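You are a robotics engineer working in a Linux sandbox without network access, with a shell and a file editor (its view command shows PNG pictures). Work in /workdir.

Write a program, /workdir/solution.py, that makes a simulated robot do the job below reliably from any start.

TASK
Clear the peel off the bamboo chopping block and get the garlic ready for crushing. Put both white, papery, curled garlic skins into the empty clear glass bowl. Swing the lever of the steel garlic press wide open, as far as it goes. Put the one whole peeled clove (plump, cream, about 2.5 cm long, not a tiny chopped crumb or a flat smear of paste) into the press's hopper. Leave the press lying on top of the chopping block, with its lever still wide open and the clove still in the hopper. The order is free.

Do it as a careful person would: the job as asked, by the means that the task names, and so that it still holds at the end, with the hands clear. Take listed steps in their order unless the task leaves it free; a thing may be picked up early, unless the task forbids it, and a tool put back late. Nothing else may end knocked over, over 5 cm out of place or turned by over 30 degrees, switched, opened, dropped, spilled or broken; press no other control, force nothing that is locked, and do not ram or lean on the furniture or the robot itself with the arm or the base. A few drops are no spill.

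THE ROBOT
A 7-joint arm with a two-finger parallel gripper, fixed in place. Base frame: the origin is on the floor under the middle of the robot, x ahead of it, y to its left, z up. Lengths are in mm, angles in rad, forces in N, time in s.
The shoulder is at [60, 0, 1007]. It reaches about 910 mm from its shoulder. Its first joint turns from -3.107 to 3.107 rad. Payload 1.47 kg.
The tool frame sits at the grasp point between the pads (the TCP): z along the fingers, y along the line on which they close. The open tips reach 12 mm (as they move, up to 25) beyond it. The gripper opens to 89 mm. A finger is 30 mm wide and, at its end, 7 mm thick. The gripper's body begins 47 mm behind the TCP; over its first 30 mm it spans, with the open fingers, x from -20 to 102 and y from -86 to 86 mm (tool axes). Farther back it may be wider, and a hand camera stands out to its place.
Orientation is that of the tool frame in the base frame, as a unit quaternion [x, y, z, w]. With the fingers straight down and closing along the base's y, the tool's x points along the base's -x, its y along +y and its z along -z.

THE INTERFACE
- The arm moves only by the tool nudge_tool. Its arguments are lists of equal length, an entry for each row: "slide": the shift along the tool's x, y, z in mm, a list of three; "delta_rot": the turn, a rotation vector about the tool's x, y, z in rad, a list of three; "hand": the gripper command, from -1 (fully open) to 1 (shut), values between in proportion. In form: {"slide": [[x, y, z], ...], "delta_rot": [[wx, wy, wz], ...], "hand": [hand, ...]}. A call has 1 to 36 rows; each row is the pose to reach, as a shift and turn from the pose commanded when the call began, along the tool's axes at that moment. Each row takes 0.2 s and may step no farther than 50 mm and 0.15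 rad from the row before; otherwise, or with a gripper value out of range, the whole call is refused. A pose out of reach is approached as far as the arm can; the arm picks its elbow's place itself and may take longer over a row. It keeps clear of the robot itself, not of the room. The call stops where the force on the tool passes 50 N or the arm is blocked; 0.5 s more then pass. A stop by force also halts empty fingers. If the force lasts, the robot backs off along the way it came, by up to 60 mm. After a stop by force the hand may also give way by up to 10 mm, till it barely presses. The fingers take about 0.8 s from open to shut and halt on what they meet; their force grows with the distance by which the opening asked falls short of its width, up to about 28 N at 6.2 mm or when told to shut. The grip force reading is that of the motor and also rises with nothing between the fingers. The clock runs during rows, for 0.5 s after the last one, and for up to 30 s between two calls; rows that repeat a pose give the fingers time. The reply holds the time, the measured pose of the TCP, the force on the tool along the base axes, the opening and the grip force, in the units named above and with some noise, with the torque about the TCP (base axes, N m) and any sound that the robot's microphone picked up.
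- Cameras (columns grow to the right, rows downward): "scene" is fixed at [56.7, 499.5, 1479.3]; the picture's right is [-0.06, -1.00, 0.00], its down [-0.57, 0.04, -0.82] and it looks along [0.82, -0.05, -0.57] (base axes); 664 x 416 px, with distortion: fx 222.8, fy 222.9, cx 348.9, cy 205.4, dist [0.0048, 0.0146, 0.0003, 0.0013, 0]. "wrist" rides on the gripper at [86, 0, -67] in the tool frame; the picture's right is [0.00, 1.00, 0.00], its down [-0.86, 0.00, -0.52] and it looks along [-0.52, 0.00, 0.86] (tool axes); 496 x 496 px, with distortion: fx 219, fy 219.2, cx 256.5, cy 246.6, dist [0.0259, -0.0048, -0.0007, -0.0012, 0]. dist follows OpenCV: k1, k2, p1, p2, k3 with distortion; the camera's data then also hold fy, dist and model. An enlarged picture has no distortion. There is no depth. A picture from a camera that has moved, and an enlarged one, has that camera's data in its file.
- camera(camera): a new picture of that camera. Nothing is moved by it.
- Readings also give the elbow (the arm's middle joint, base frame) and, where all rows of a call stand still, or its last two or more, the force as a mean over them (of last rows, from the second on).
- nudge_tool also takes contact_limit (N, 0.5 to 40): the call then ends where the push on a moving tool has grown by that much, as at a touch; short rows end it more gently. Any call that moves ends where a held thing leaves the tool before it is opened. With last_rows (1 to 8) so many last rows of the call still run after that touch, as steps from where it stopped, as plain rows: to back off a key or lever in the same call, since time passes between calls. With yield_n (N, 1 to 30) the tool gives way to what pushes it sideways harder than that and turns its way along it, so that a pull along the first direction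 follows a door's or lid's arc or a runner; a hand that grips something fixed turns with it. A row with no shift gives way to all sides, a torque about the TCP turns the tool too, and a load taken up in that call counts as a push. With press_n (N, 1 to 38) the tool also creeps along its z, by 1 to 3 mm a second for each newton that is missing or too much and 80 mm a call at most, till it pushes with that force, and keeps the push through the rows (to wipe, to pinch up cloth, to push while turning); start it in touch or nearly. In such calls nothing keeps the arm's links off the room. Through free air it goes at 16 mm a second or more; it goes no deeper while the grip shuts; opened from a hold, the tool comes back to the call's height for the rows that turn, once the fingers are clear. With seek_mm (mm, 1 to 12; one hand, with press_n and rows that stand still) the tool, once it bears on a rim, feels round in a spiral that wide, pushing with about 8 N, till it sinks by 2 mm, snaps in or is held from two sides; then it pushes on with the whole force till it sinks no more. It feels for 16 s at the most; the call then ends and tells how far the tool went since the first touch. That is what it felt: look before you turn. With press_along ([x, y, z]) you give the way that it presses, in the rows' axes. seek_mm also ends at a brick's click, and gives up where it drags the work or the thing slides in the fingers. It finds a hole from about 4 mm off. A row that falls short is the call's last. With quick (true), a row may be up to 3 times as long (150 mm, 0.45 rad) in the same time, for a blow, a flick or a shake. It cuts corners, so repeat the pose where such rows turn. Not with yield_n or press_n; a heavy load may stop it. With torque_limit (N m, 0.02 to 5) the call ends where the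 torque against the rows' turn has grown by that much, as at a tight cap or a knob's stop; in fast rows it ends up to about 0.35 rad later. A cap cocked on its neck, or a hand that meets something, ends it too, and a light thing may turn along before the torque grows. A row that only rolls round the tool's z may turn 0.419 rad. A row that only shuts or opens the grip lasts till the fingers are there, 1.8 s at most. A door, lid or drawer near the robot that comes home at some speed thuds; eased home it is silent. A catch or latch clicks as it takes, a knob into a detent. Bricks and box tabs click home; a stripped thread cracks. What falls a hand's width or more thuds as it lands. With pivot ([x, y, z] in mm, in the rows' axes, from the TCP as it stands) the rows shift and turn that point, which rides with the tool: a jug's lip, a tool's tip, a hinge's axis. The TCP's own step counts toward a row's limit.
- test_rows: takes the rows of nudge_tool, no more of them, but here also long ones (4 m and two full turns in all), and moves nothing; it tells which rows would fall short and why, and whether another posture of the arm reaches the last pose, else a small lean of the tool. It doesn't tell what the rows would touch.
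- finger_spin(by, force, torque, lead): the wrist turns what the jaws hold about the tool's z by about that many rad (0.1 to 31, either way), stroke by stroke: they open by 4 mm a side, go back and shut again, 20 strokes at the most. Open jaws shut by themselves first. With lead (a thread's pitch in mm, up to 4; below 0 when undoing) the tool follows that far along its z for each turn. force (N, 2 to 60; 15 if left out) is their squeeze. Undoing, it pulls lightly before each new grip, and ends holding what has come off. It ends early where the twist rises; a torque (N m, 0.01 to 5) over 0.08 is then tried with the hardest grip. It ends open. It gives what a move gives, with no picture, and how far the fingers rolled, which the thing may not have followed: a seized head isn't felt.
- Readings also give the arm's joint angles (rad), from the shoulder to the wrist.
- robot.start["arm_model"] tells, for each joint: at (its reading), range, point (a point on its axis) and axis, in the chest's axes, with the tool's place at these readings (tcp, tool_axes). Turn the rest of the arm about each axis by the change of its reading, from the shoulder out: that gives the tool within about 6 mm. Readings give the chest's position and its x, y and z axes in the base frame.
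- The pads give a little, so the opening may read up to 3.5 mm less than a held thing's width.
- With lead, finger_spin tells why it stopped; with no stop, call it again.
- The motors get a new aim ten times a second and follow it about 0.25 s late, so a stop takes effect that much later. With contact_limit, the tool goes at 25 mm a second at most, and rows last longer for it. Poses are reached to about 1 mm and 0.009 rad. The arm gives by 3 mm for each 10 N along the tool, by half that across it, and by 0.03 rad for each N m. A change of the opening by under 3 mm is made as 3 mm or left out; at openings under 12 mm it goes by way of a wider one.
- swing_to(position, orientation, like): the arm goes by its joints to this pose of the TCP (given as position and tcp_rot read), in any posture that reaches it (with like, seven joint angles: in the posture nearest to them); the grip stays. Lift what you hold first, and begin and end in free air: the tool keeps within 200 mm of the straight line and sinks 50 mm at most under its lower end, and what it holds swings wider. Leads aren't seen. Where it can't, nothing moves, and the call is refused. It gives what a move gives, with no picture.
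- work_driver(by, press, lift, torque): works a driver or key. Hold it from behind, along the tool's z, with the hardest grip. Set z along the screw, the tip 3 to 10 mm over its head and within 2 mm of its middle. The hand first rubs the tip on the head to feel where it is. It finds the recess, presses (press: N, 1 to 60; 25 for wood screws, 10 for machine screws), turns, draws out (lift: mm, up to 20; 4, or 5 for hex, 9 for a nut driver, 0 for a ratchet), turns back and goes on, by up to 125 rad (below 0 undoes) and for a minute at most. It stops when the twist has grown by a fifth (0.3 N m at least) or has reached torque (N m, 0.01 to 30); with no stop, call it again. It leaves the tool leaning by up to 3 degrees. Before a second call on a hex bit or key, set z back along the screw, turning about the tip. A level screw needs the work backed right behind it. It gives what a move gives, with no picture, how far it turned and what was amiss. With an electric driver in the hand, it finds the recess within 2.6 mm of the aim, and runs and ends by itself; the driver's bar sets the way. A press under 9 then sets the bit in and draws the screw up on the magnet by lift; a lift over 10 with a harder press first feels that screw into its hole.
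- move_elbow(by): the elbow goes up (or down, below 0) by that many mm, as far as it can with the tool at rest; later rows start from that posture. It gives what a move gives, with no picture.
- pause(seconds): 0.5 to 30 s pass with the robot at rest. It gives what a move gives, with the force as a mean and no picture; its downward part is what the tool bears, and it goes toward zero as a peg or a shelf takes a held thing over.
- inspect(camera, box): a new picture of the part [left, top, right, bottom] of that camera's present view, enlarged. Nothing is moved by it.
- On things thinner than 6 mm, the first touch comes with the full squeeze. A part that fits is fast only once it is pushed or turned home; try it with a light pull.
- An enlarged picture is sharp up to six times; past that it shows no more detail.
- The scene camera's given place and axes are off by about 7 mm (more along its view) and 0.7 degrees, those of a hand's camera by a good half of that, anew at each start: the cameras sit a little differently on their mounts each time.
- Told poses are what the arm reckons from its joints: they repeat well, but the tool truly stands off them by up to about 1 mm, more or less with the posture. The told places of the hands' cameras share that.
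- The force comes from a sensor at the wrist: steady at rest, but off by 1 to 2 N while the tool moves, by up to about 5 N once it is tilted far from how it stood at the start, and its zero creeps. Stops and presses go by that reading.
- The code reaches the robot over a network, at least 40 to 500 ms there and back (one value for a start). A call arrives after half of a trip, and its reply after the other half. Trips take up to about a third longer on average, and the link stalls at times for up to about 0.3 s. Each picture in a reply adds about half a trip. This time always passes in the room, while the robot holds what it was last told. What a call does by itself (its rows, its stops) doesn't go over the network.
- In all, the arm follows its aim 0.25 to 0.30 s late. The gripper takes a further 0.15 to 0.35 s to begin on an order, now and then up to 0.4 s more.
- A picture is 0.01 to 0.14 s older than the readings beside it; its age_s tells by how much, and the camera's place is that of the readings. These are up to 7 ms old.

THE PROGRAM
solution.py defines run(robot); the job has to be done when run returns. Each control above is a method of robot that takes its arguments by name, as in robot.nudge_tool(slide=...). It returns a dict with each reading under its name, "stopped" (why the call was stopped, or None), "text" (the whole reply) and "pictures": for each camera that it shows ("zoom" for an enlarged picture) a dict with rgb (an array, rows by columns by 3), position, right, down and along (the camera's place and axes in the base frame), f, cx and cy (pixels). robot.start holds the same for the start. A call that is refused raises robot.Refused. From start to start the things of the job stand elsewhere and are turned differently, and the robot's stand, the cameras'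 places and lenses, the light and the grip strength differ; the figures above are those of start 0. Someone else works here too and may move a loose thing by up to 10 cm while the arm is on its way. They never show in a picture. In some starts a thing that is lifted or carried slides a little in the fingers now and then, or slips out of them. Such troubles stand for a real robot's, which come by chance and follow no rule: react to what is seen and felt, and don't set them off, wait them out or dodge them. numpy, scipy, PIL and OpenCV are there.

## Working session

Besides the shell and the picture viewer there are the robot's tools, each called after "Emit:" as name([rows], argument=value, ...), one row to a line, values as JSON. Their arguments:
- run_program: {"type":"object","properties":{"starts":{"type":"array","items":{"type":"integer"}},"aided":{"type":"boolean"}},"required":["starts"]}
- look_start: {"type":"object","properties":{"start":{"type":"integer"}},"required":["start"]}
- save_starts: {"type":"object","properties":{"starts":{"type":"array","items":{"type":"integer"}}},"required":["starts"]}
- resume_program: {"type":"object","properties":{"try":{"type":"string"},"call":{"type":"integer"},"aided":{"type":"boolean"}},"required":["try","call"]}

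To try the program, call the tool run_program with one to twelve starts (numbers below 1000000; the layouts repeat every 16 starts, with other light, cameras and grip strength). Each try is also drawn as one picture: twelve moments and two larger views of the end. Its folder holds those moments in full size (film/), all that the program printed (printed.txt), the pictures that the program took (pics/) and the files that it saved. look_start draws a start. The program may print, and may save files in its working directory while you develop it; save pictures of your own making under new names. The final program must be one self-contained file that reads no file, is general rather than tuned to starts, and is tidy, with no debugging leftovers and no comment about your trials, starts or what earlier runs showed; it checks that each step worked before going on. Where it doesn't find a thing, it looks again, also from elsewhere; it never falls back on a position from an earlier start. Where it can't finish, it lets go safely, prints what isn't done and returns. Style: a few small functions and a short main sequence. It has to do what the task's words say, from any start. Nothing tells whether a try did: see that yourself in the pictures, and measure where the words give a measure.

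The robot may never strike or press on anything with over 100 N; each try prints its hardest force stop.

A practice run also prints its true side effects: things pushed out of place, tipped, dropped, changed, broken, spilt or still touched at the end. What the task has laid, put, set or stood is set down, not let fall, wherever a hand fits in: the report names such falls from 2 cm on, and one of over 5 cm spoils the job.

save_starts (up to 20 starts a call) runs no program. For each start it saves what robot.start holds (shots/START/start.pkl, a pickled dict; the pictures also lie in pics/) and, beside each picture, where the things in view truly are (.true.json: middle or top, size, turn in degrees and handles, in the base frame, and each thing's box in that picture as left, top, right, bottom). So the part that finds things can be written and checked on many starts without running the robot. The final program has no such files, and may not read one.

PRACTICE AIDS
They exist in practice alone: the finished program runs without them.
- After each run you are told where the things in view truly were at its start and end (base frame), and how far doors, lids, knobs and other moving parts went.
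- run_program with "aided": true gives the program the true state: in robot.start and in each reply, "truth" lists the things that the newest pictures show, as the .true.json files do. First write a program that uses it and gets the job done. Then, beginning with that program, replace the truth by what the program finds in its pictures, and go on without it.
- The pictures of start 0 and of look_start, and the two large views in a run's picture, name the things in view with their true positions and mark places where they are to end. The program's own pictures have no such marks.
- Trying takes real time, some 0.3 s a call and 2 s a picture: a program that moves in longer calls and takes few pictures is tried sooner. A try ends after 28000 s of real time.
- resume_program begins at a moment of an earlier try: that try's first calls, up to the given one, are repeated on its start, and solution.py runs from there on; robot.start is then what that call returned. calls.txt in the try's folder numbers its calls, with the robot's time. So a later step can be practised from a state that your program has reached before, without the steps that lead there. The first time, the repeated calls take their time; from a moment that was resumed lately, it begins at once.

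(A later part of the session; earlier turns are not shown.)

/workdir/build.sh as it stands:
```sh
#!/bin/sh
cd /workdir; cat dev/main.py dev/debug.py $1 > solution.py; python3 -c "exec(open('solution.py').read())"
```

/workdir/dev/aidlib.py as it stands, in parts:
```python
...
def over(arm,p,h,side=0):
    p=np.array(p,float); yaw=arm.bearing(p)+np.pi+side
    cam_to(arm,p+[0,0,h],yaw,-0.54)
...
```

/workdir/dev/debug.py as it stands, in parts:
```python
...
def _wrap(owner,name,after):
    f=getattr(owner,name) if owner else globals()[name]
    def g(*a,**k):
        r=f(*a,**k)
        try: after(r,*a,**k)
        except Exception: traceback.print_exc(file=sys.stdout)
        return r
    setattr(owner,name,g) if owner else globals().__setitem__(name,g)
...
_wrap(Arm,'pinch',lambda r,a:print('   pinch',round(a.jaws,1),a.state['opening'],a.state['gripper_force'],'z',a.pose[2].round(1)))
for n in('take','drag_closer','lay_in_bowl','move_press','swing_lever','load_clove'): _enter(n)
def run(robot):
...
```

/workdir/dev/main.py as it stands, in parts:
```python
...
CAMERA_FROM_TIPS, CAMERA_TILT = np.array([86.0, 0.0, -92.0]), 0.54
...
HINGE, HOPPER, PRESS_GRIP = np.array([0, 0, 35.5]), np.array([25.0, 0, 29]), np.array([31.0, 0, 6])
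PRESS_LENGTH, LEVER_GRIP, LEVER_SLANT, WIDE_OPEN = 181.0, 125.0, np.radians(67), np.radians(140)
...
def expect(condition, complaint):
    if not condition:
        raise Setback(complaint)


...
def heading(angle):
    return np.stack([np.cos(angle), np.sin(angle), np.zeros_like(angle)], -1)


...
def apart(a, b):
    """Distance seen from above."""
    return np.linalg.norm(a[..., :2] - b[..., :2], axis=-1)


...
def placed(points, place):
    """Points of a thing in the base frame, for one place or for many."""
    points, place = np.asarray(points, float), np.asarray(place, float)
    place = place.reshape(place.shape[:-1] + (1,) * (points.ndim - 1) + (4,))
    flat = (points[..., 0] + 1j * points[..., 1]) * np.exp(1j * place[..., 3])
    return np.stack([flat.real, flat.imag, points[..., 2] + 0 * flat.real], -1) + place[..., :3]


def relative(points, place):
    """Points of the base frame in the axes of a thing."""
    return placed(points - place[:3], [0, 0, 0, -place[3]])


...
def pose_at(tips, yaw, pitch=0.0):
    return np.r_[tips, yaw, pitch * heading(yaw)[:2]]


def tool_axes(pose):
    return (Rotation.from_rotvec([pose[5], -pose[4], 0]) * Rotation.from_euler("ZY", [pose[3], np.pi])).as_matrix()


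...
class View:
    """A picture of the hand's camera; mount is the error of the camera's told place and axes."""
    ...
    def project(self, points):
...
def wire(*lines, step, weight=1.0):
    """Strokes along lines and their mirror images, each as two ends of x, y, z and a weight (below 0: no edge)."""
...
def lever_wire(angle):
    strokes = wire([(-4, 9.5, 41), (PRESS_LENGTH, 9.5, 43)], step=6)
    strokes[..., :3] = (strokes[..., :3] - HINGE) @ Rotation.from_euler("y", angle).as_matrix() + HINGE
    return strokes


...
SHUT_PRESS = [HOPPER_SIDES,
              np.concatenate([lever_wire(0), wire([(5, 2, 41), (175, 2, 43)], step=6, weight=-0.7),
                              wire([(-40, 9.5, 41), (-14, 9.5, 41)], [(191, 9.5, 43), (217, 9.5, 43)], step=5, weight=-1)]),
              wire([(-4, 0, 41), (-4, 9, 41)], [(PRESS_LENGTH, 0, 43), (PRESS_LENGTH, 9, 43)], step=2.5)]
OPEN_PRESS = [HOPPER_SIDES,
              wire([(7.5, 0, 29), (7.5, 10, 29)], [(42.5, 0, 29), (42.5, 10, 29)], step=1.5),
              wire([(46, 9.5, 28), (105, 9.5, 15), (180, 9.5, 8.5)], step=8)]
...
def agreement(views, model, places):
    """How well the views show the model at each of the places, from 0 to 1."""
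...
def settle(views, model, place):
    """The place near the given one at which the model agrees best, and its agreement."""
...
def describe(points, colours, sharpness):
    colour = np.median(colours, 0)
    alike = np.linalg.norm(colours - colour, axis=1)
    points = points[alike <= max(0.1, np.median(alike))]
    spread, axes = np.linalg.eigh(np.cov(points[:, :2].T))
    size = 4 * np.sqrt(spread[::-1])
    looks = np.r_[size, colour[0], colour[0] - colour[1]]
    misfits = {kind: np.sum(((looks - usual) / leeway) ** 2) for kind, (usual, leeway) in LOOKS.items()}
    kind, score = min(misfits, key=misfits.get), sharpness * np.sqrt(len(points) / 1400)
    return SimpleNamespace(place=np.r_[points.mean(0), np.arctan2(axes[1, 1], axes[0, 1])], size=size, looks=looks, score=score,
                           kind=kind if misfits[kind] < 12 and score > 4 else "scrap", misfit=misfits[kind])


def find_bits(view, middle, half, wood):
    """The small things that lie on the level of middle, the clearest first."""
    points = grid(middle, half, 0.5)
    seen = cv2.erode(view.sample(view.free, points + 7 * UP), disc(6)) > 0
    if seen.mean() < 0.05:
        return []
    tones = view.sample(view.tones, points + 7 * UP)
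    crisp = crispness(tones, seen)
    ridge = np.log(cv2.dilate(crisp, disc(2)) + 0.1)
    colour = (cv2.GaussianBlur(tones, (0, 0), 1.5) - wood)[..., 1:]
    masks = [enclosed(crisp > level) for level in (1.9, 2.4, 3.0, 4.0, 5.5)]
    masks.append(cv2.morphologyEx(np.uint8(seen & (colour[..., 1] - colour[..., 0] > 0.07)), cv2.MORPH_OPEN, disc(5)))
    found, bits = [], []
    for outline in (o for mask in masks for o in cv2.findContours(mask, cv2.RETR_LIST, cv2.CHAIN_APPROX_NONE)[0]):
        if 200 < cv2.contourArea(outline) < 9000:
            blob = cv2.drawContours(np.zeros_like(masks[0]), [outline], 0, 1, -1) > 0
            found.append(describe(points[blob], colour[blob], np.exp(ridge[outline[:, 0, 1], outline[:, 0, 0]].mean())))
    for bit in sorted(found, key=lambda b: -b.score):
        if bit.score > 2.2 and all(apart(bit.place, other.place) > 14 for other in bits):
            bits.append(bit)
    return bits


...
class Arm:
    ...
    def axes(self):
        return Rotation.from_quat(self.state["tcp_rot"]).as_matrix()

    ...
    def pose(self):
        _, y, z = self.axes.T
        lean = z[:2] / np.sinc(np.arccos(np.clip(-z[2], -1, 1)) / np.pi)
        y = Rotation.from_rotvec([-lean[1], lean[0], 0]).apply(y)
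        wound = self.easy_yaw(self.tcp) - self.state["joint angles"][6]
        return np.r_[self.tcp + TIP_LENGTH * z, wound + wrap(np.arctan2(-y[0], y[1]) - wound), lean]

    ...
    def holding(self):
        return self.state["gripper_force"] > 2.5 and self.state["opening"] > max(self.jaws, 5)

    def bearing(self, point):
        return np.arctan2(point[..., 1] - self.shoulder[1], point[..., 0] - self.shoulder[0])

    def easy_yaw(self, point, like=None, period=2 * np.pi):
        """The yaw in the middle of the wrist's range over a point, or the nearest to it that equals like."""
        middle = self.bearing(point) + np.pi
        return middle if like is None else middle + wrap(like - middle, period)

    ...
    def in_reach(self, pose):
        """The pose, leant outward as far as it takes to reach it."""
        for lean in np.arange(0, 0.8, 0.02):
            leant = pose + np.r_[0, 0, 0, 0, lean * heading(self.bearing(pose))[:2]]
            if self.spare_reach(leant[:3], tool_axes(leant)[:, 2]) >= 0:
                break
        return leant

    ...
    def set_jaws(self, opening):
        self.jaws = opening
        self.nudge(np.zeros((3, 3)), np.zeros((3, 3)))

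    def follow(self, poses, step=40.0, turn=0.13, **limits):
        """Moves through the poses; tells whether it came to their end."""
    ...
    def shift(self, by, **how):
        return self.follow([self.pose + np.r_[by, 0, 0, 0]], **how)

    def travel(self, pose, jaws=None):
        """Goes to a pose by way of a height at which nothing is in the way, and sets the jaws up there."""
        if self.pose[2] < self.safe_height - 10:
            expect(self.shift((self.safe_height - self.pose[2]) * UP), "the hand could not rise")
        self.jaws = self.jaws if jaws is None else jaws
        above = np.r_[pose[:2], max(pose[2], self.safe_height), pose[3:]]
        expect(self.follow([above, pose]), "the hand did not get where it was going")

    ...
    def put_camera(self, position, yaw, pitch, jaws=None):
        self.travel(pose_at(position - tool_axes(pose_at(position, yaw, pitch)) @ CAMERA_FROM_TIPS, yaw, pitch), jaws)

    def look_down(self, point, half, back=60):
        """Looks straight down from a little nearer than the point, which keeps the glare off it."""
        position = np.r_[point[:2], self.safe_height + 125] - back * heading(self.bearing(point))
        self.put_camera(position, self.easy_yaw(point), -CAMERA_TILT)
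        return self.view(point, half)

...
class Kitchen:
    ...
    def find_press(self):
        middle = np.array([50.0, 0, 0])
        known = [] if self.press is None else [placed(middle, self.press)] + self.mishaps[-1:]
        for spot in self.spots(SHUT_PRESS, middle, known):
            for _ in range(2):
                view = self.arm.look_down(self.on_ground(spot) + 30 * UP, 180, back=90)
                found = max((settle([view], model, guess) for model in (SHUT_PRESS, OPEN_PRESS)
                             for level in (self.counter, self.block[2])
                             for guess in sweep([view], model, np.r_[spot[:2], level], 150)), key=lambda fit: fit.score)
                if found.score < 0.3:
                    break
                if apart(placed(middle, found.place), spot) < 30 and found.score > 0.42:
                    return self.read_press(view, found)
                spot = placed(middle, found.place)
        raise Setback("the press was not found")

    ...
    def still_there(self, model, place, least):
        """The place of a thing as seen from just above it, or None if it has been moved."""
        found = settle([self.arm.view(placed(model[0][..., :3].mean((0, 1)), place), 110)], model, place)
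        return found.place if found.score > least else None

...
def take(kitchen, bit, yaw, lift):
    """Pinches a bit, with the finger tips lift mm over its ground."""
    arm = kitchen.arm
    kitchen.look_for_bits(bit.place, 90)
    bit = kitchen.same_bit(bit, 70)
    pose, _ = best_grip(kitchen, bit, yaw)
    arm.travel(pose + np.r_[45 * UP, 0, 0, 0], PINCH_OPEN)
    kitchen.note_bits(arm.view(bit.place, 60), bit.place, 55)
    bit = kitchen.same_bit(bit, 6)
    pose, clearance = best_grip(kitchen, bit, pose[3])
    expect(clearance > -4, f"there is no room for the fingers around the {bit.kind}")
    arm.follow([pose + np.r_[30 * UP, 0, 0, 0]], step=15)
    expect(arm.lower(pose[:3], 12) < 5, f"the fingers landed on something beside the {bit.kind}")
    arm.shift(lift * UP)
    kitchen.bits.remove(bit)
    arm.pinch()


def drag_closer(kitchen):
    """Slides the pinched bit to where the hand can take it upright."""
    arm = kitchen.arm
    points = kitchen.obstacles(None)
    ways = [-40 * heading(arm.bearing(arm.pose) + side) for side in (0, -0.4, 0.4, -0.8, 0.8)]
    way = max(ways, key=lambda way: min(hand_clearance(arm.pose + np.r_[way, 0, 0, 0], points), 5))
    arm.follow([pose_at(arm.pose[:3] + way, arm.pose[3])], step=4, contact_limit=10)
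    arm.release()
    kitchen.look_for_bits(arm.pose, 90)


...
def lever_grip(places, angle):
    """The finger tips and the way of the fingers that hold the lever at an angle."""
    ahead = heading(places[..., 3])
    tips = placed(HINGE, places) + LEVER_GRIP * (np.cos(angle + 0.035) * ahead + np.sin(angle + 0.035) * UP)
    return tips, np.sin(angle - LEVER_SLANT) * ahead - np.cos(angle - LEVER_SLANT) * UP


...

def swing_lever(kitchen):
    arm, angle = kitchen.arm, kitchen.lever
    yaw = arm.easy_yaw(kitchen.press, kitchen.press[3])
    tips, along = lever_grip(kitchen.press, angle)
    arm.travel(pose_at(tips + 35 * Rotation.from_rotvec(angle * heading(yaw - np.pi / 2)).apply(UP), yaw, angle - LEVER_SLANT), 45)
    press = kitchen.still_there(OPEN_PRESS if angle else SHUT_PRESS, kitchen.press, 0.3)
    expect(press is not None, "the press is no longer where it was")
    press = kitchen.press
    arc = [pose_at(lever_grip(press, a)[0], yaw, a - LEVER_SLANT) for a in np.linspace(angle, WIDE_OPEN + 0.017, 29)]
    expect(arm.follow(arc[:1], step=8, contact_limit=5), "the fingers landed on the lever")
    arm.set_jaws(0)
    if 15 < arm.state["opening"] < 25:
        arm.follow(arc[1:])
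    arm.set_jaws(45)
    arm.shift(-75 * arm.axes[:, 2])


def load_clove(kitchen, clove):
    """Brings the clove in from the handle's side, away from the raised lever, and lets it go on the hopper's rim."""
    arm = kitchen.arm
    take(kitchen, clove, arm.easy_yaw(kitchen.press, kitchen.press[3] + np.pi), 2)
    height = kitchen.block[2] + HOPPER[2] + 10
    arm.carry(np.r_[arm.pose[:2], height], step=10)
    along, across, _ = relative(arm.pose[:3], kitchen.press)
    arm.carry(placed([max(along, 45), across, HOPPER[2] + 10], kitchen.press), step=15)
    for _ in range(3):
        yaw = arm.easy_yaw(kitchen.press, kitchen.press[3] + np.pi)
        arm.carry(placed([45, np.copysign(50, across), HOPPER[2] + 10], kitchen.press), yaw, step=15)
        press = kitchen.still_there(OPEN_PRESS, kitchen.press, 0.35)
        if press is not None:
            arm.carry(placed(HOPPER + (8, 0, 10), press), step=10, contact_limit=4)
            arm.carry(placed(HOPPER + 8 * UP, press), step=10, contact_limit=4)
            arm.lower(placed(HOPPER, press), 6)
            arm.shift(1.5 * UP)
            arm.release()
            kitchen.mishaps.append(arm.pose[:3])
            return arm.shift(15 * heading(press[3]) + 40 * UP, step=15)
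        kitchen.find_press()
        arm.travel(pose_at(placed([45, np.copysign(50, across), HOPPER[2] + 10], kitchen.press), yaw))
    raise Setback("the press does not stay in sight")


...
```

```bash
cd /workdir; cat > dev/lab.py <<'E'
import sys,glob,pickle
exec(open('/workdir/dev/main.py').read())
np.set_printoptions(precision=2,suppress=True,linewidth=190)
def load(run):
    S=pickle.load(open(run+'/shots.pkl','rb'))
    for s in S:
        st=s['state']; s['mk']=lambda s=s,st=st:View(s['pic'],np.array(st['position']),Rotation.from_quat(st['tcp_rot']).as_matrix(),st['opening'],s['mount'])
    return S
def T(s,n): return [t for t in s['truth'] if t['name']==n]
def true_press(s):
    l,t=T(s,'garlic press lever'),T(s,'garlic press')
    if l and t: return np.r_[l[0]['pivot'][:2],l[0]['pivot'][2]-36,np.radians(t[0]['yaw'])],l[0]['now']
    return None,None
def bgr(v,k=1): return cv2.resize(v.rgb[...,::-1],None,fx=k,fy=k,interpolation=cv2.INTER_CUBIC).copy()
def draw(im,v,strokes,place,col=(0,0,255),k=1):
    for a,b in ((v.project(placed(strokes,place))+0.5)*k-0.5)[strokes[:,0,3]>0]: cv2.line(im,tuple((a*16).astype(int)),tuple((b*16).astype(int)),col,1,cv2.LINE_AA,4)
def montage(ims,cols,name='tmp/m.png',size=None):
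    ims=[cv2.resize(i,(size,size),interpolation=cv2.INTER_AREA) if size else i for i in ims]
    while len(ims)%cols: ims.append(np.zeros_like(ims[0]))
    cv2.imwrite(name,np.vstack([np.hstack(ims[i:i+cols]) for i in range(0,len(ims),cols)]))
def heat(x,top): return cv2.applyColorMap(np.clip(x/top*255,0,255).astype(np.uint8),cv2.COLORMAP_TURBO)
E
cat > tmp/l.py <<'E'
exec(open('dev/lab.py').read()); ims=[]
for r in ('runs/018_start16','runs/018_start19'):
    s=[s for s in load(r) if s['tag']=='find_press'][-1]; v=s['mk'](); p,a=true_press(s)
    im=bgr(v,1.5); draw(im,v,lever_wire(np.radians(140)),p,k=1.5); ims+=[im]
    print(relative(v.position,p),np.array([agreement([v],[lever_wire(np.radians(a))],p[None])[0] for a in range(120,152,2)]))
montage(ims,2)
E
python3 tmp/l.py; sed -n 2,22p runs/018_start19/log.txt | cut -c1-150; grep -n "" runs/018_start16/calls.txt | sed -n 132,142p | cut -c1-250
```

```text
[ 29.4   86.49 316.27] [0.15 0.18 0.23 0.26 0.31 0.36 0.38 0.34 0.25 0.24 0.25 0.19 0.12 0.08 0.06 0.05]
[ 45.64 -90.61 323.64] [0.11 0.14 0.17 0.21 0.25 0.29 0.36 0.46 0.48 0.38 0.26 0.23 0.23 0.2  0.16 0.12]
   bit clove [517. 223. 924.] [26.81 19.59 -0.05  0.04] sc 9.8 mf 1.3 clove [-0.2 -1.3] -5
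   bit clove [359. 221. 924.] [25.52 15.02 -0.12 -0.  ] sc 5.0 mf 6.2 paste [ -1.4 -10. ] 21
   bit skin [564. 229. 924.] [26.32 16.74 -0.2  -0.09] sc 11.3 mf 4.6  skin [ 3.7 -4.3] -5
   bit clove [519. 219. 924.] [19.37 18.19 -0.05  0.04] sc 8.1 mf 6.2 clove [ 1.7 -4.8] -13
   bit skin [562. 233. 924.] [33.19 15.19 -0.21 -0.1 ] sc 13.4 mf 2.2  skin [1.7 0.2] -3
   bit skin [672. 280. 924.] [29.58 19.12 -0.24 -0.13] sc 13.1 mf 0.8  skin [-2.4 -0.3] -9
   bit clove [520. 228. 924.] [21.24 14.6  -0.06  0.03] sc 7.5 mf 6.6 clove [3.3 3.9] 19
   bowl [ 626. -133.  881.] 0.87 [-0.5 -0.8]
   in bowl 0 true 0
[41s #19] take
   bit skin [673. 279. 924.] [29.04 18.93 -0.24 -0.13] sc 13.2 mf 1.0  skin [-1.4 -1.1] -12
Setback: the skin is no longer where it was.
   bowl [ 626. -133.  881.] 0.87 [-0.8 -0.8]
   in bowl 0 true 0
[54s #28] take
   bit skin [561. 231. 924.] [32.45 15.23 -0.19 -0.08] sc 14.3 mf 4.3  skin [ 1.3 -2.1] -7
   bit clove [518. 224. 924.] [25.83 18.25 -0.05  0.04] sc 13.2 mf 1.3 clove [ 1.  -0.4] 0
   bit skin [562. 231. 924.] [35.25 15.1  -0.18 -0.08] sc 15.9 mf 6.0  skin [ 2.2 -1.6] -7
   lower -1.1 [562.  231.8 922.5] lean 0.0 q7 1.056 open 33.2 0.1
   pinch 16.7 15.5 5.6 z 923.2
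[74s #41] lay_in_bowl
132:132 284.9 s nudge_tool
133:133 286.8 s nudge_tool
134:134 287.9 s nudge_tool
135:135 289.8 s nudge_tool
136:136 290.8 s nudge_tool
137:137 292.1 s nudge_tool
138:138 293.9 s nudge_tool
139:139 295.0 s nudge_tool
140:140 296.1 s nudge_tool
141:141 297.9 s nudge_tool
142:142 299.0 s nudge_tool
```

View /workdir/tmp/m.png

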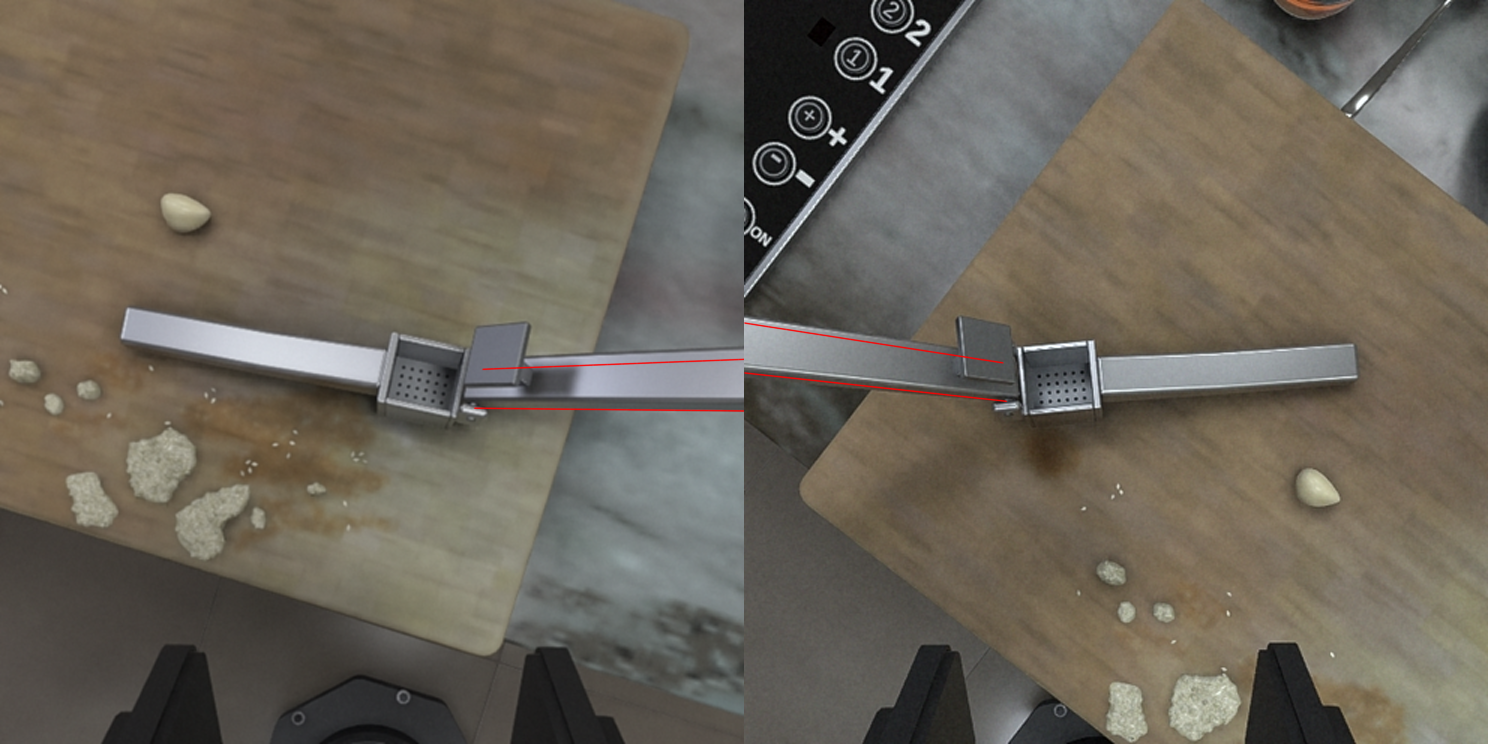

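```bash
cd /workdir; cat > tmp/l.py <<'E'
exec(open('dev/lab.py').read()); ims=[]
def lw(angle,h0,h1,w=9.5):
    strokes = wire([(40, w, h0), (PRESS_LENGTH, w, h1)], step=6)
    strokes[..., :3] = (strokes[..., :3] - HINGE) @ Rotation.from_euler("y", angle).as_matrix() + HINGE
    return strokes
A=np.arange(120,152,1)
for r in ('runs/018_start16','runs/018_start19'):
    s=[s for s in load(r) if s['tag']=='find_press'][-1]; v=s['mk'](); p,a=true_press(s)
    p2=settle([v],OPEN_PRESS,p).place
    for h in (26,28,30,32,34,36):
        sc=[np.array([agreement([v],[lw(np.radians(a),h,h+2)],q[None])[0] for a in A]) for q in (p,p2)]; print(h,[(A[x.argmax()],x.max().round(2)) for x in sc])
S=load('runs/018_start19')
for s in [s for s in S if s['tag']=='take'][:2]+[s for s in S if s['tag']=='scan_block'][:4]:
    v=s['mk'](); k=s['kitchen']; ims.append(bgr(v))
    if s['tag']=='take':
        for b in find_bits(v,np.r_[s['point'][:2],k['block'][2]],55 if s['half']==60 else s['half'],k['wood']): print(b.kind,b.place,b.looks,b.score,b.misfit)
montage(ims,3)
E
python3 tmp/l.py
```

```text
26 [(np.int64(143), np.float64(0.59)), (np.int64(142), np.float64(0.58))]
28 [(np.int64(141), np.float64(0.6)), (np.int64(140), np.float64(0.59))]
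30 [(np.int64(140), np.float64(0.6)), (np.int64(139), np.float64(0.58))]
32 [(np.int64(138), np.float64(0.6)), (np.int64(137), np.float64(0.58))]
34 [(np.int64(137), np.float64(0.59)), (np.int64(136), np.float64(0.57))]
36 [(np.int64(135), np.float64(0.57)), (np.int64(135), np.float64(0.55))]
26 [(np.int64(146), np.float64(0.67)), (np.int64(142), np.float64(0.68))]
28 [(np.int64(145), np.float64(0.69)), (np.int64(141), np.float64(0.71))]
30 [(np.int64(143), np.float64(0.7)), (np.int64(140), np.float64(0.71))]
32 [(np.int64(142), np.float64(0.72)), (np.int64(138), np.float64(0.7))]
34 [(np.int64(141), np.float64(0.71)), (np.int64(137), np.float64(0.7))]
36 [(np.int64(139), np.float64(0.7)), (np.int64(136), np.float64(0.67))]
skin [672.55 278.87 923.6    0.92] [29.04 18.93 -0.24 -0.13] 13.1751940076316 0.9979802393093353
scrap [712.81 343.82 923.6    2.38] [61.15 48.73 -0.24 -0.11] 11.398914622534507 104.20185948569124
skin [725.69 326.65 923.6    3.06] [41.59  9.76 -0.22 -0.11] 10.14107063384832 10.264975003164208
scrap [713.17 278.78 923.6    1.53] [102.08  28.74  -0.25  -0.11] 15.957634217415341 199.01055850511068
scrap [686.4  286.21 923.6    1.05] [67.41 42.37 -0.03 -0.  ] 11.335265212633878 145.89027972420087
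scrap [693.87 299.53 923.6    0.84] [118.88  34.18  -0.19  -0.1 ] 5.737676910264841 316.011771743582
```

View /workdir/tmp/m.png

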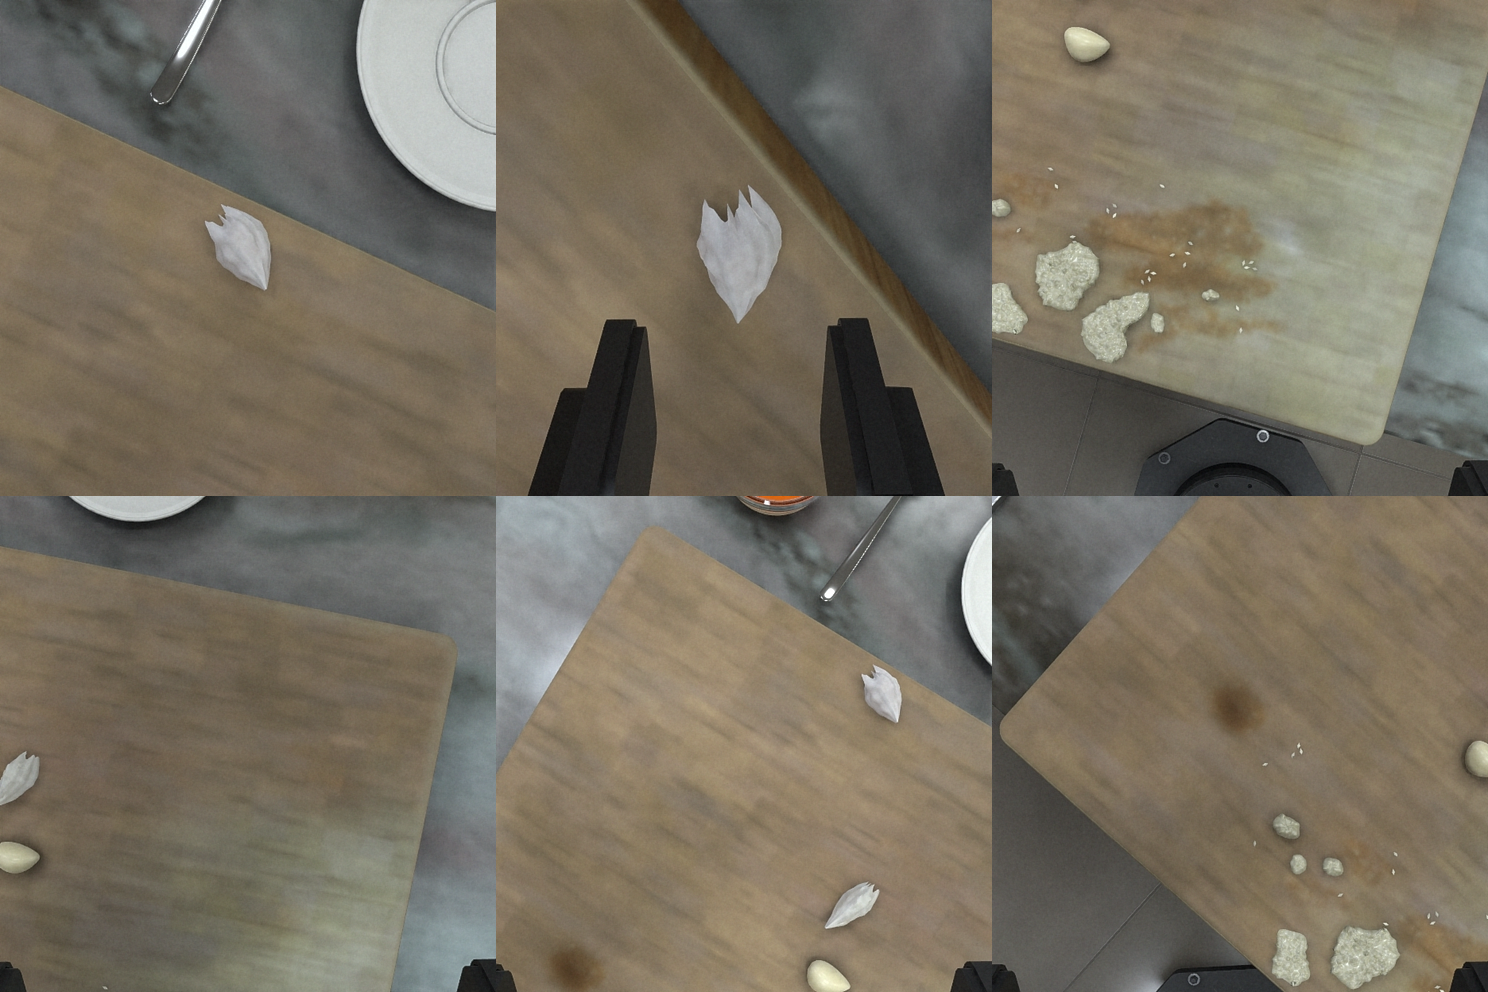

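```bash
cd /workdir; cat > dev/ed.py <<'E'
def edit(*pairs,f='/workdir/dev/main.py'):
    s=open(f).read()
    for a,b in zip(pairs[::2],pairs[1::2]):
        assert s.count(a)==1,(s.count(a),a)
        s=s.replace(a,b)
    open(f,'w').write(s)
def between(a,b,new,f='/workdir/dev/main.py'):
    s=open(f).read(); assert s.count(a)==1,(s.count(a),a); i=s.index(a); j=s.index(b,i+len(a)) if b else len(s)
    open(f,'w').write(s[:i]+new+s[j:])
E
python3 - <<'E'
exec(open('/workdir/dev/ed.py').read())
edit('''    strokes = wire([(-4, 9.5, 41), (PRESS_LENGTH, 9.5, 43)], step=6)
''','''    """The sides of the lever's upper face, which is its back when shut and its belly when thrown over."""
    face = 41 if angle < np.pi / 2 else 29
    strokes = wire([(-4, 9.5, face), (PRESS_LENGTH, 9.5, face + 2)], step=6)
''',
'''        if 200 < cv2.contourArea(outline) < 9000:
            blob = cv2.drawContours(np.zeros_like(masks[0]), [outline], 0, 1, -1) > 0
            found.append(describe(points[blob], colour[blob], np.exp(ridge[outline[:, 0, 1], outline[:, 0, 0]].mean())))
    for bit in sorted(found, key=lambda b: -b.score):
        if bit.score > 2.2 and all(apart(bit.place, other.place) > 14 for other in bits):
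''','''        rim = outline[:, 0, 1], outline[:, 0, 0]
        if 200 < cv2.contourArea(outline) < 9000 and whole[rim].all():
            blob = cv2.drawContours(np.zeros_like(masks[0]), [outline], 0, 1, -1) > 0
            found.append(describe(points[blob], colour[blob], np.exp(ridge[rim].mean())))
    for bit in sorted(found, key=lambda b: (b.kind == "scrap", -b.score)):
        if bit.score > 2.2 and bit.size[0] < 70 and all(apart(bit.place, other.place) > 14 for other in bits):
''',
'''    found, bits = [], []
''','''    found, bits, whole = [], [], ndimage.binary_erosion(seen)
''',
'misfits[kind] < 12','misfits[kind] < 10',
'''self.state["opening"] > max(self.jaws, 5)''','''self.state["opening"] > 4''',
'''    def look_down(self, point, half, back=60):
        """Looks straight down from a little nearer than the point, which keeps the glare off it."""
        position = np.r_[point[:2], self.safe_height + 125] - back * heading(self.bearing(point))
        self.put_camera(position, self.easy_yaw(point), -CAMERA_TILT)
''','''    def look_down(self, point, half, back=60, facing=0.0):
        """Looks straight down from a little nearer than the point, which keeps the glare off it."""
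        position = np.r_[point[:2], self.safe_height + 125] - back * heading(facing)
        self.put_camera(position, facing + np.pi, -CAMERA_TILT)
''',
'180, back=90)','180, 90, self.arm.bearing(spot))',
'    kitchen.bits.remove(bit)\n','    kitchen.bits = [other for other in kitchen.bits if other is not bit]\n',
'ways = [-40 * heading','ways = [-50 * heading')
between('def swing_lever(kitchen):','def load_clove','''def swing_lever(kitchen):
    arm, press = kitchen.arm, kitchen.press
    yaw = arm.easy_yaw(press, press[3])
    arc = [pose_at(lever_grip(press, angle)[0], yaw, angle - LEVER_SLANT)
           for angle in np.linspace(kitchen.lever, WIDE_OPEN + 0.017, 29)]
    arm.travel(arc[0] - np.r_[75 * tool_axes(arc[0])[:, 2], 0, 0, 0], 45)
    expect(kitchen.lever or kitchen.still_there(SHUT_PRESS, press, 0.3) is not None, "the press is no longer where it was")
    if arm.follow(arc[:1], step=8, contact_limit=5):
        arm.set_jaws(0)
        if 15 < arm.state["opening"] < 25:
            arm.follow(arc[1:])
    arm.set_jaws(45)
    arm.shift(-75 * arm.axes[:, 2])


''')
edit("for n in('take',","""_wrap(Arm,'follow',lambda r,a,poses,**k:r or a.state['stopped'] or print('      SHORT',(a.pose-a.in_reach(poses[-1])).round(2),a.pose.round(2),np.round(a.state['joint angles'],2),a.state['text'][:160].replace(chr(10),' ')))
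for n in('take',""",f='/workdir/dev/debug.py')
E
./build.sh
```

```text
(no output)
```

Emit:
run_program(starts=[16,24,18], aided=true)

```text
start 16: the program ran to its end; ended at 333 s after 153 calls; force stops 0; side effects: none; picture: runs/019_start16/film.png
truly, at the start (base frame, mm): garlic skin middle [738.0, 218.0, 929.0], turned 116.0 degrees; glass scraps bowl middle [709.0, -84.0, 913.0], turned -90.0 degrees; garlic skin middle [574.0, 294.0, 931.0], turned 179.0 degrees; garlic press lever middle [563.0, -265.0, 916.0], turned to -0.0 degrees (shut 0.0, open 140.0); peeled garlic clove middle [618.0, 274.0, 930.0], turned -90.0 degrees; garlic press hopper top [613.0, -237.0, 884.0], turned -151.0 degrees; garlic press middle [558.0, -268.0, 901.0], turned -151.0 degrees; chopping block top top [618.0, 274.0, 923.0], turned -90.0 degrees
truly, at the end (base frame, mm): garlic skin middle [724.0, -87.0, 891.0], turned 177.0 degrees; glass scraps bowl middle [709.0, -84.0, 913.0], turned -90.0 degrees; garlic skin middle [697.0, -84.0, 893.0], turned -179.0 degrees; garlic press lever middle [573.0, 42.0, 1012.0], turned to 140.0 degrees (shut 0.0, open 140.0); peeled garlic clove middle [563.0, 126.0, 936.0], turned -32.0 degrees; garlic press hopper top [565.0, 130.0, 927.0], turned 95.0 degrees; garlic press middle [560.0, 193.0, 944.0], turned 95.0 degrees; chopping block top top [618.0, 274.0, 923.0], turned -90.0 degrees; crumb of garlic middle [502.0, 168.0, 925.0], turned -90.0 degrees; crumb of garlic middle [478.0, 193.0, 925.0], turned -90.0 degrees; garlic paste middle [472.0, 213.0, 925.0]; garlic paste middle [489.0, 251.0, 925.0]; garlic paste middle [460.0, 281.0, 924.0]; crumb of garlic middle [516.0, 298.0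, 926.0], turned -90.0 degrees; crumb of garlic middle [504.0, 314.0, 925.0], turned -90.0 degrees; crumb of garlic middle [516.0, 333.0, 927.0], turned -90.0 degrees
truly, parts that move: garlic press lever turns from 0 (shut) to 140 (open) degrees: -0 at the start, -0 to 140 on the way, 140 at the end; plus key slides from 0 (shut) to 2 (open) mm: -0 at the start, -0 to -0 on the way, -0 at the end; minus key slides from 0 (shut) to 2 (open) mm: -0 at the start, -0 to -0 on the way, -0 at the end; front right zone key slides from 0 (shut) to 2 (open) mm: -0 at the start, -0 to -0 on the way, -0 at the end; hob power key slides from 0 (shut) to 2 (open) mm: -0 at the start, -0 to -0 on the way, -0 at the end; top utensil unit drawer slides from 0 (shut) to 475 (open) mm: 0 at the start, 0 to 0 on the way, 0 at the end; dial turns from 0 (shut) to 355 (open) degrees: 0 at the start, 0 to 0 on the way, 0 at the end; second utensil unit drawer slides from 0 (shut) to 475 (open) mm: 0 at the start, 0 to 0 on the way, 0 at the end
Setback: the hand could not rise.
Setback: the hand could not rise.
Setback: the hand could not rise.
Done: both skins in the bowl, the press on the block, the lever wide open, the clove in the hopper.
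end 328s, 36 pictures

start 24: the program ran to its end; ended at 298 s after 168 calls; force stops 0; side effects: none; picture: runs/019_start24/film.png
truly, at the start (base frame, mm): garlic skin middle [742.0, 164.0, 929.0], turned 16.0 degrees; glass scraps bowl middle [770.0, -50.0, 913.0], turned -90.0 degrees; garlic skin middle [754.0, 128.0, 931.0], turned 110.0 degrees; garlic press lever middle [600.0, -207.0, 916.0], turned to -0.0 degrees (shut 0.0, open 140.0); peeled garlic clove middle [668.0, 274.0, 930.0], turned -90.0 degrees; garlic press hopper top [600.0, -149.0, 885.0], turned -90.0 degrees; garlic press middle [600.0, -212.0, 901.0], turned -90.0 degrees; chopping block top top [668.0, 274.0, 923.0], turned -90.0 degrees; garlic paste middle [510.0, 281.0, 924.0]; garlic paste middle [522.0, 213.0, 925.0]; garlic paste middle [539.0, 251.0, 925.0]; crumb of garlic middle [565.0, 333.0, 927.0], turned -90.0 degrees
truly, at the end (base frame, mm): garlic skin middle [791.0, -51.0, 891.0], turned 12.0 degrees; glass scraps bowl middle [770.0, -50.0, 913.0], turned -90.0 degrees; garlic skin middle [757.0, -50.0, 893.0], turned -179.0 degrees; garlic press lever middle [628.0, 29.0, 1012.0], turned to 140.0 degrees (shut 0.0, open 140.0); peeled garlic clove middle [614.0, 120.0, 933.0], turned 48.0 degrees; garlic press hopper top [613.0, 117.0, 927.0], turned 100.0 degrees; garlic press middle [603.0, 179.0, 944.0], turned 100.0 degrees; chopping block top top [668.0, 274.0, 923.0], turned -90.0 degrees; crumb of garlic middle [552.0, 168.0, 925.0], turned -90.0 degrees; crumb of garlic middle [528.0, 193.0, 925.0], turned -90.0 degrees; garlic paste middle [522.0, 213.0, 925.0]; garlic paste middle [539.0, 251.0, 925.0]; garlic paste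 middle [510.0, 281.0, 924.0]; crumb of garlic middle [566.0, 298.0, 926.0], turned -90.0 degrees; crumb of garlic middle [554.0, 314.0, 925.0], turned -90.0 degrees; crumb of garlic middle [566.0, 333.0, 927.0], turned -90.0 degrees
truly, parts that move: garlic press lever turns from 0 (shut) to 140 (open) degrees: -0 at the start, -0 to 140 on the way, 140 at the end; top utensil unit drawer slides from 0 (shut) to 475 (open) mm: 0 at the start, 0 to 0 on the way, 0 at the end
Done: both skins in the bowl, the press on the block, the lever wide open, the clove in the hopper.
end 294s, 41 pictures

start 18: the program ran to its end; ended at 283 s after 122 calls; force stops 0; side effects: none; picture: runs/019_start18/film.png
truly, at the start (base frame, mm): garlic skin middle [627.0, 50.0, 929.0], turned -98.0 degrees; glass scraps bowl middle [532.0, -163.0, 913.0], turned 114.0 degrees; garlic skin middle [613.0, 132.0, 931.0], turned -180.0 degrees; garlic press lever middle [351.0, -219.0, 916.0], turned to -0.0 degrees (shut 0.0, open 140.0); peeled garlic clove middle [467.0, 224.0, 930.0], turned -90.0 degrees; garlic press hopper top [325.0, -270.0, 885.0], turned 62.0 degrees; garlic press middle [354.0, -214.0, 901.0], turned 62.0 degrees; chopping block top top [468.0, 224.0, 923.0], turned -90.0 degrees; crumb of garlic middle [328.0, 143.0, 925.0], turned -90.0 degrees; garlic paste middle [322.0, 163.0, 925.0]; garlic paste middle [339.0, 202.0, 925.0]; garlic paste middle [310.0, 231.0, 924.0]; crumb of garlic middle [366.0, 248.0, 926.0], turned -90.0 degrees; crumb of garlic middle [354.0, 264.0, 925.0], turned -90.0 degrees; crumb of garlic middle [365.0, 283.0, 927.0], turned -90.0 degrees; bamboo chopping block middle [468.0, 224.0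, 901.0], turned -90.0 degrees
truly, at the end (base frame, mm): garlic skin middle [541.0, -168.0, 891.0], turned 177.0 degrees; glass scraps bowl middle [532.0, -163.0, 913.0], turned 114.0 degrees; garlic skin middle [517.0, -156.0, 893.0], turned 165.0 degrees; garlic press lever middle [371.0, 424.0, 1012.0], turned to 140.0 degrees (shut 0.0, open 140.0); peeled garlic clove middle [437.0, 368.0, 933.0], turned 27.0 degrees; garlic press hopper top [438.0, 367.0, 927.0], turned -41.0 degrees; garlic press middle [486.0, 326.0, 944.0], turned -41.0 degrees; chopping block top top [468.0, 224.0, 923.0], turned -90.0 degrees; crumb of garlic middle [365.0, 283.0, 927.0], turned -90.0 degrees; crumb of garlic middle [354.0, 264.0, 925.0], turned -90.0 degrees; crumb of garlic middle [366.0, 248.0, 926.0], turned -90.0 degrees; garlic paste middle [310.0, 231.0, 924.0]; garlic paste middle [339.0, 202.0, 925.0]; garlic paste middle [322.0, 163.0, 925.0]; crumb of garlic middle [352.0, 118.0, 925.0], turned -90.0 degrees; bamboo chopping block middle [468.0, 224.0, 901.0], turned -90.0 degrees
truly, parts that move: garlic press lever turns from 0 (shut) to 140 (open) degrees: -0 at the start, -0 to 140 on the way, 140 at the end; top utensil unit drawer slides from 0 (shut) to 475 (open) mm: 0 at the start, 0 to 0 on the way, 0 at the end; hob power key slides from 0 (shut) to 2 (open) mm: -0 at the start, -0 to -0 on the way, -0 at the end; minus key slides from 0 (shut) to 2 (open) mm: -0 at the start, -0 to -0 on the way, -0 at the end; plus key slides from 0 (shut) to 2 (open) mm: -0 at the start, -0 to -0 on the way, -0 at the end
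Done: both skins in the bowl, the press on the block, the lever wide open, the clove in the hopper.
end 277s, 31 pictures
```

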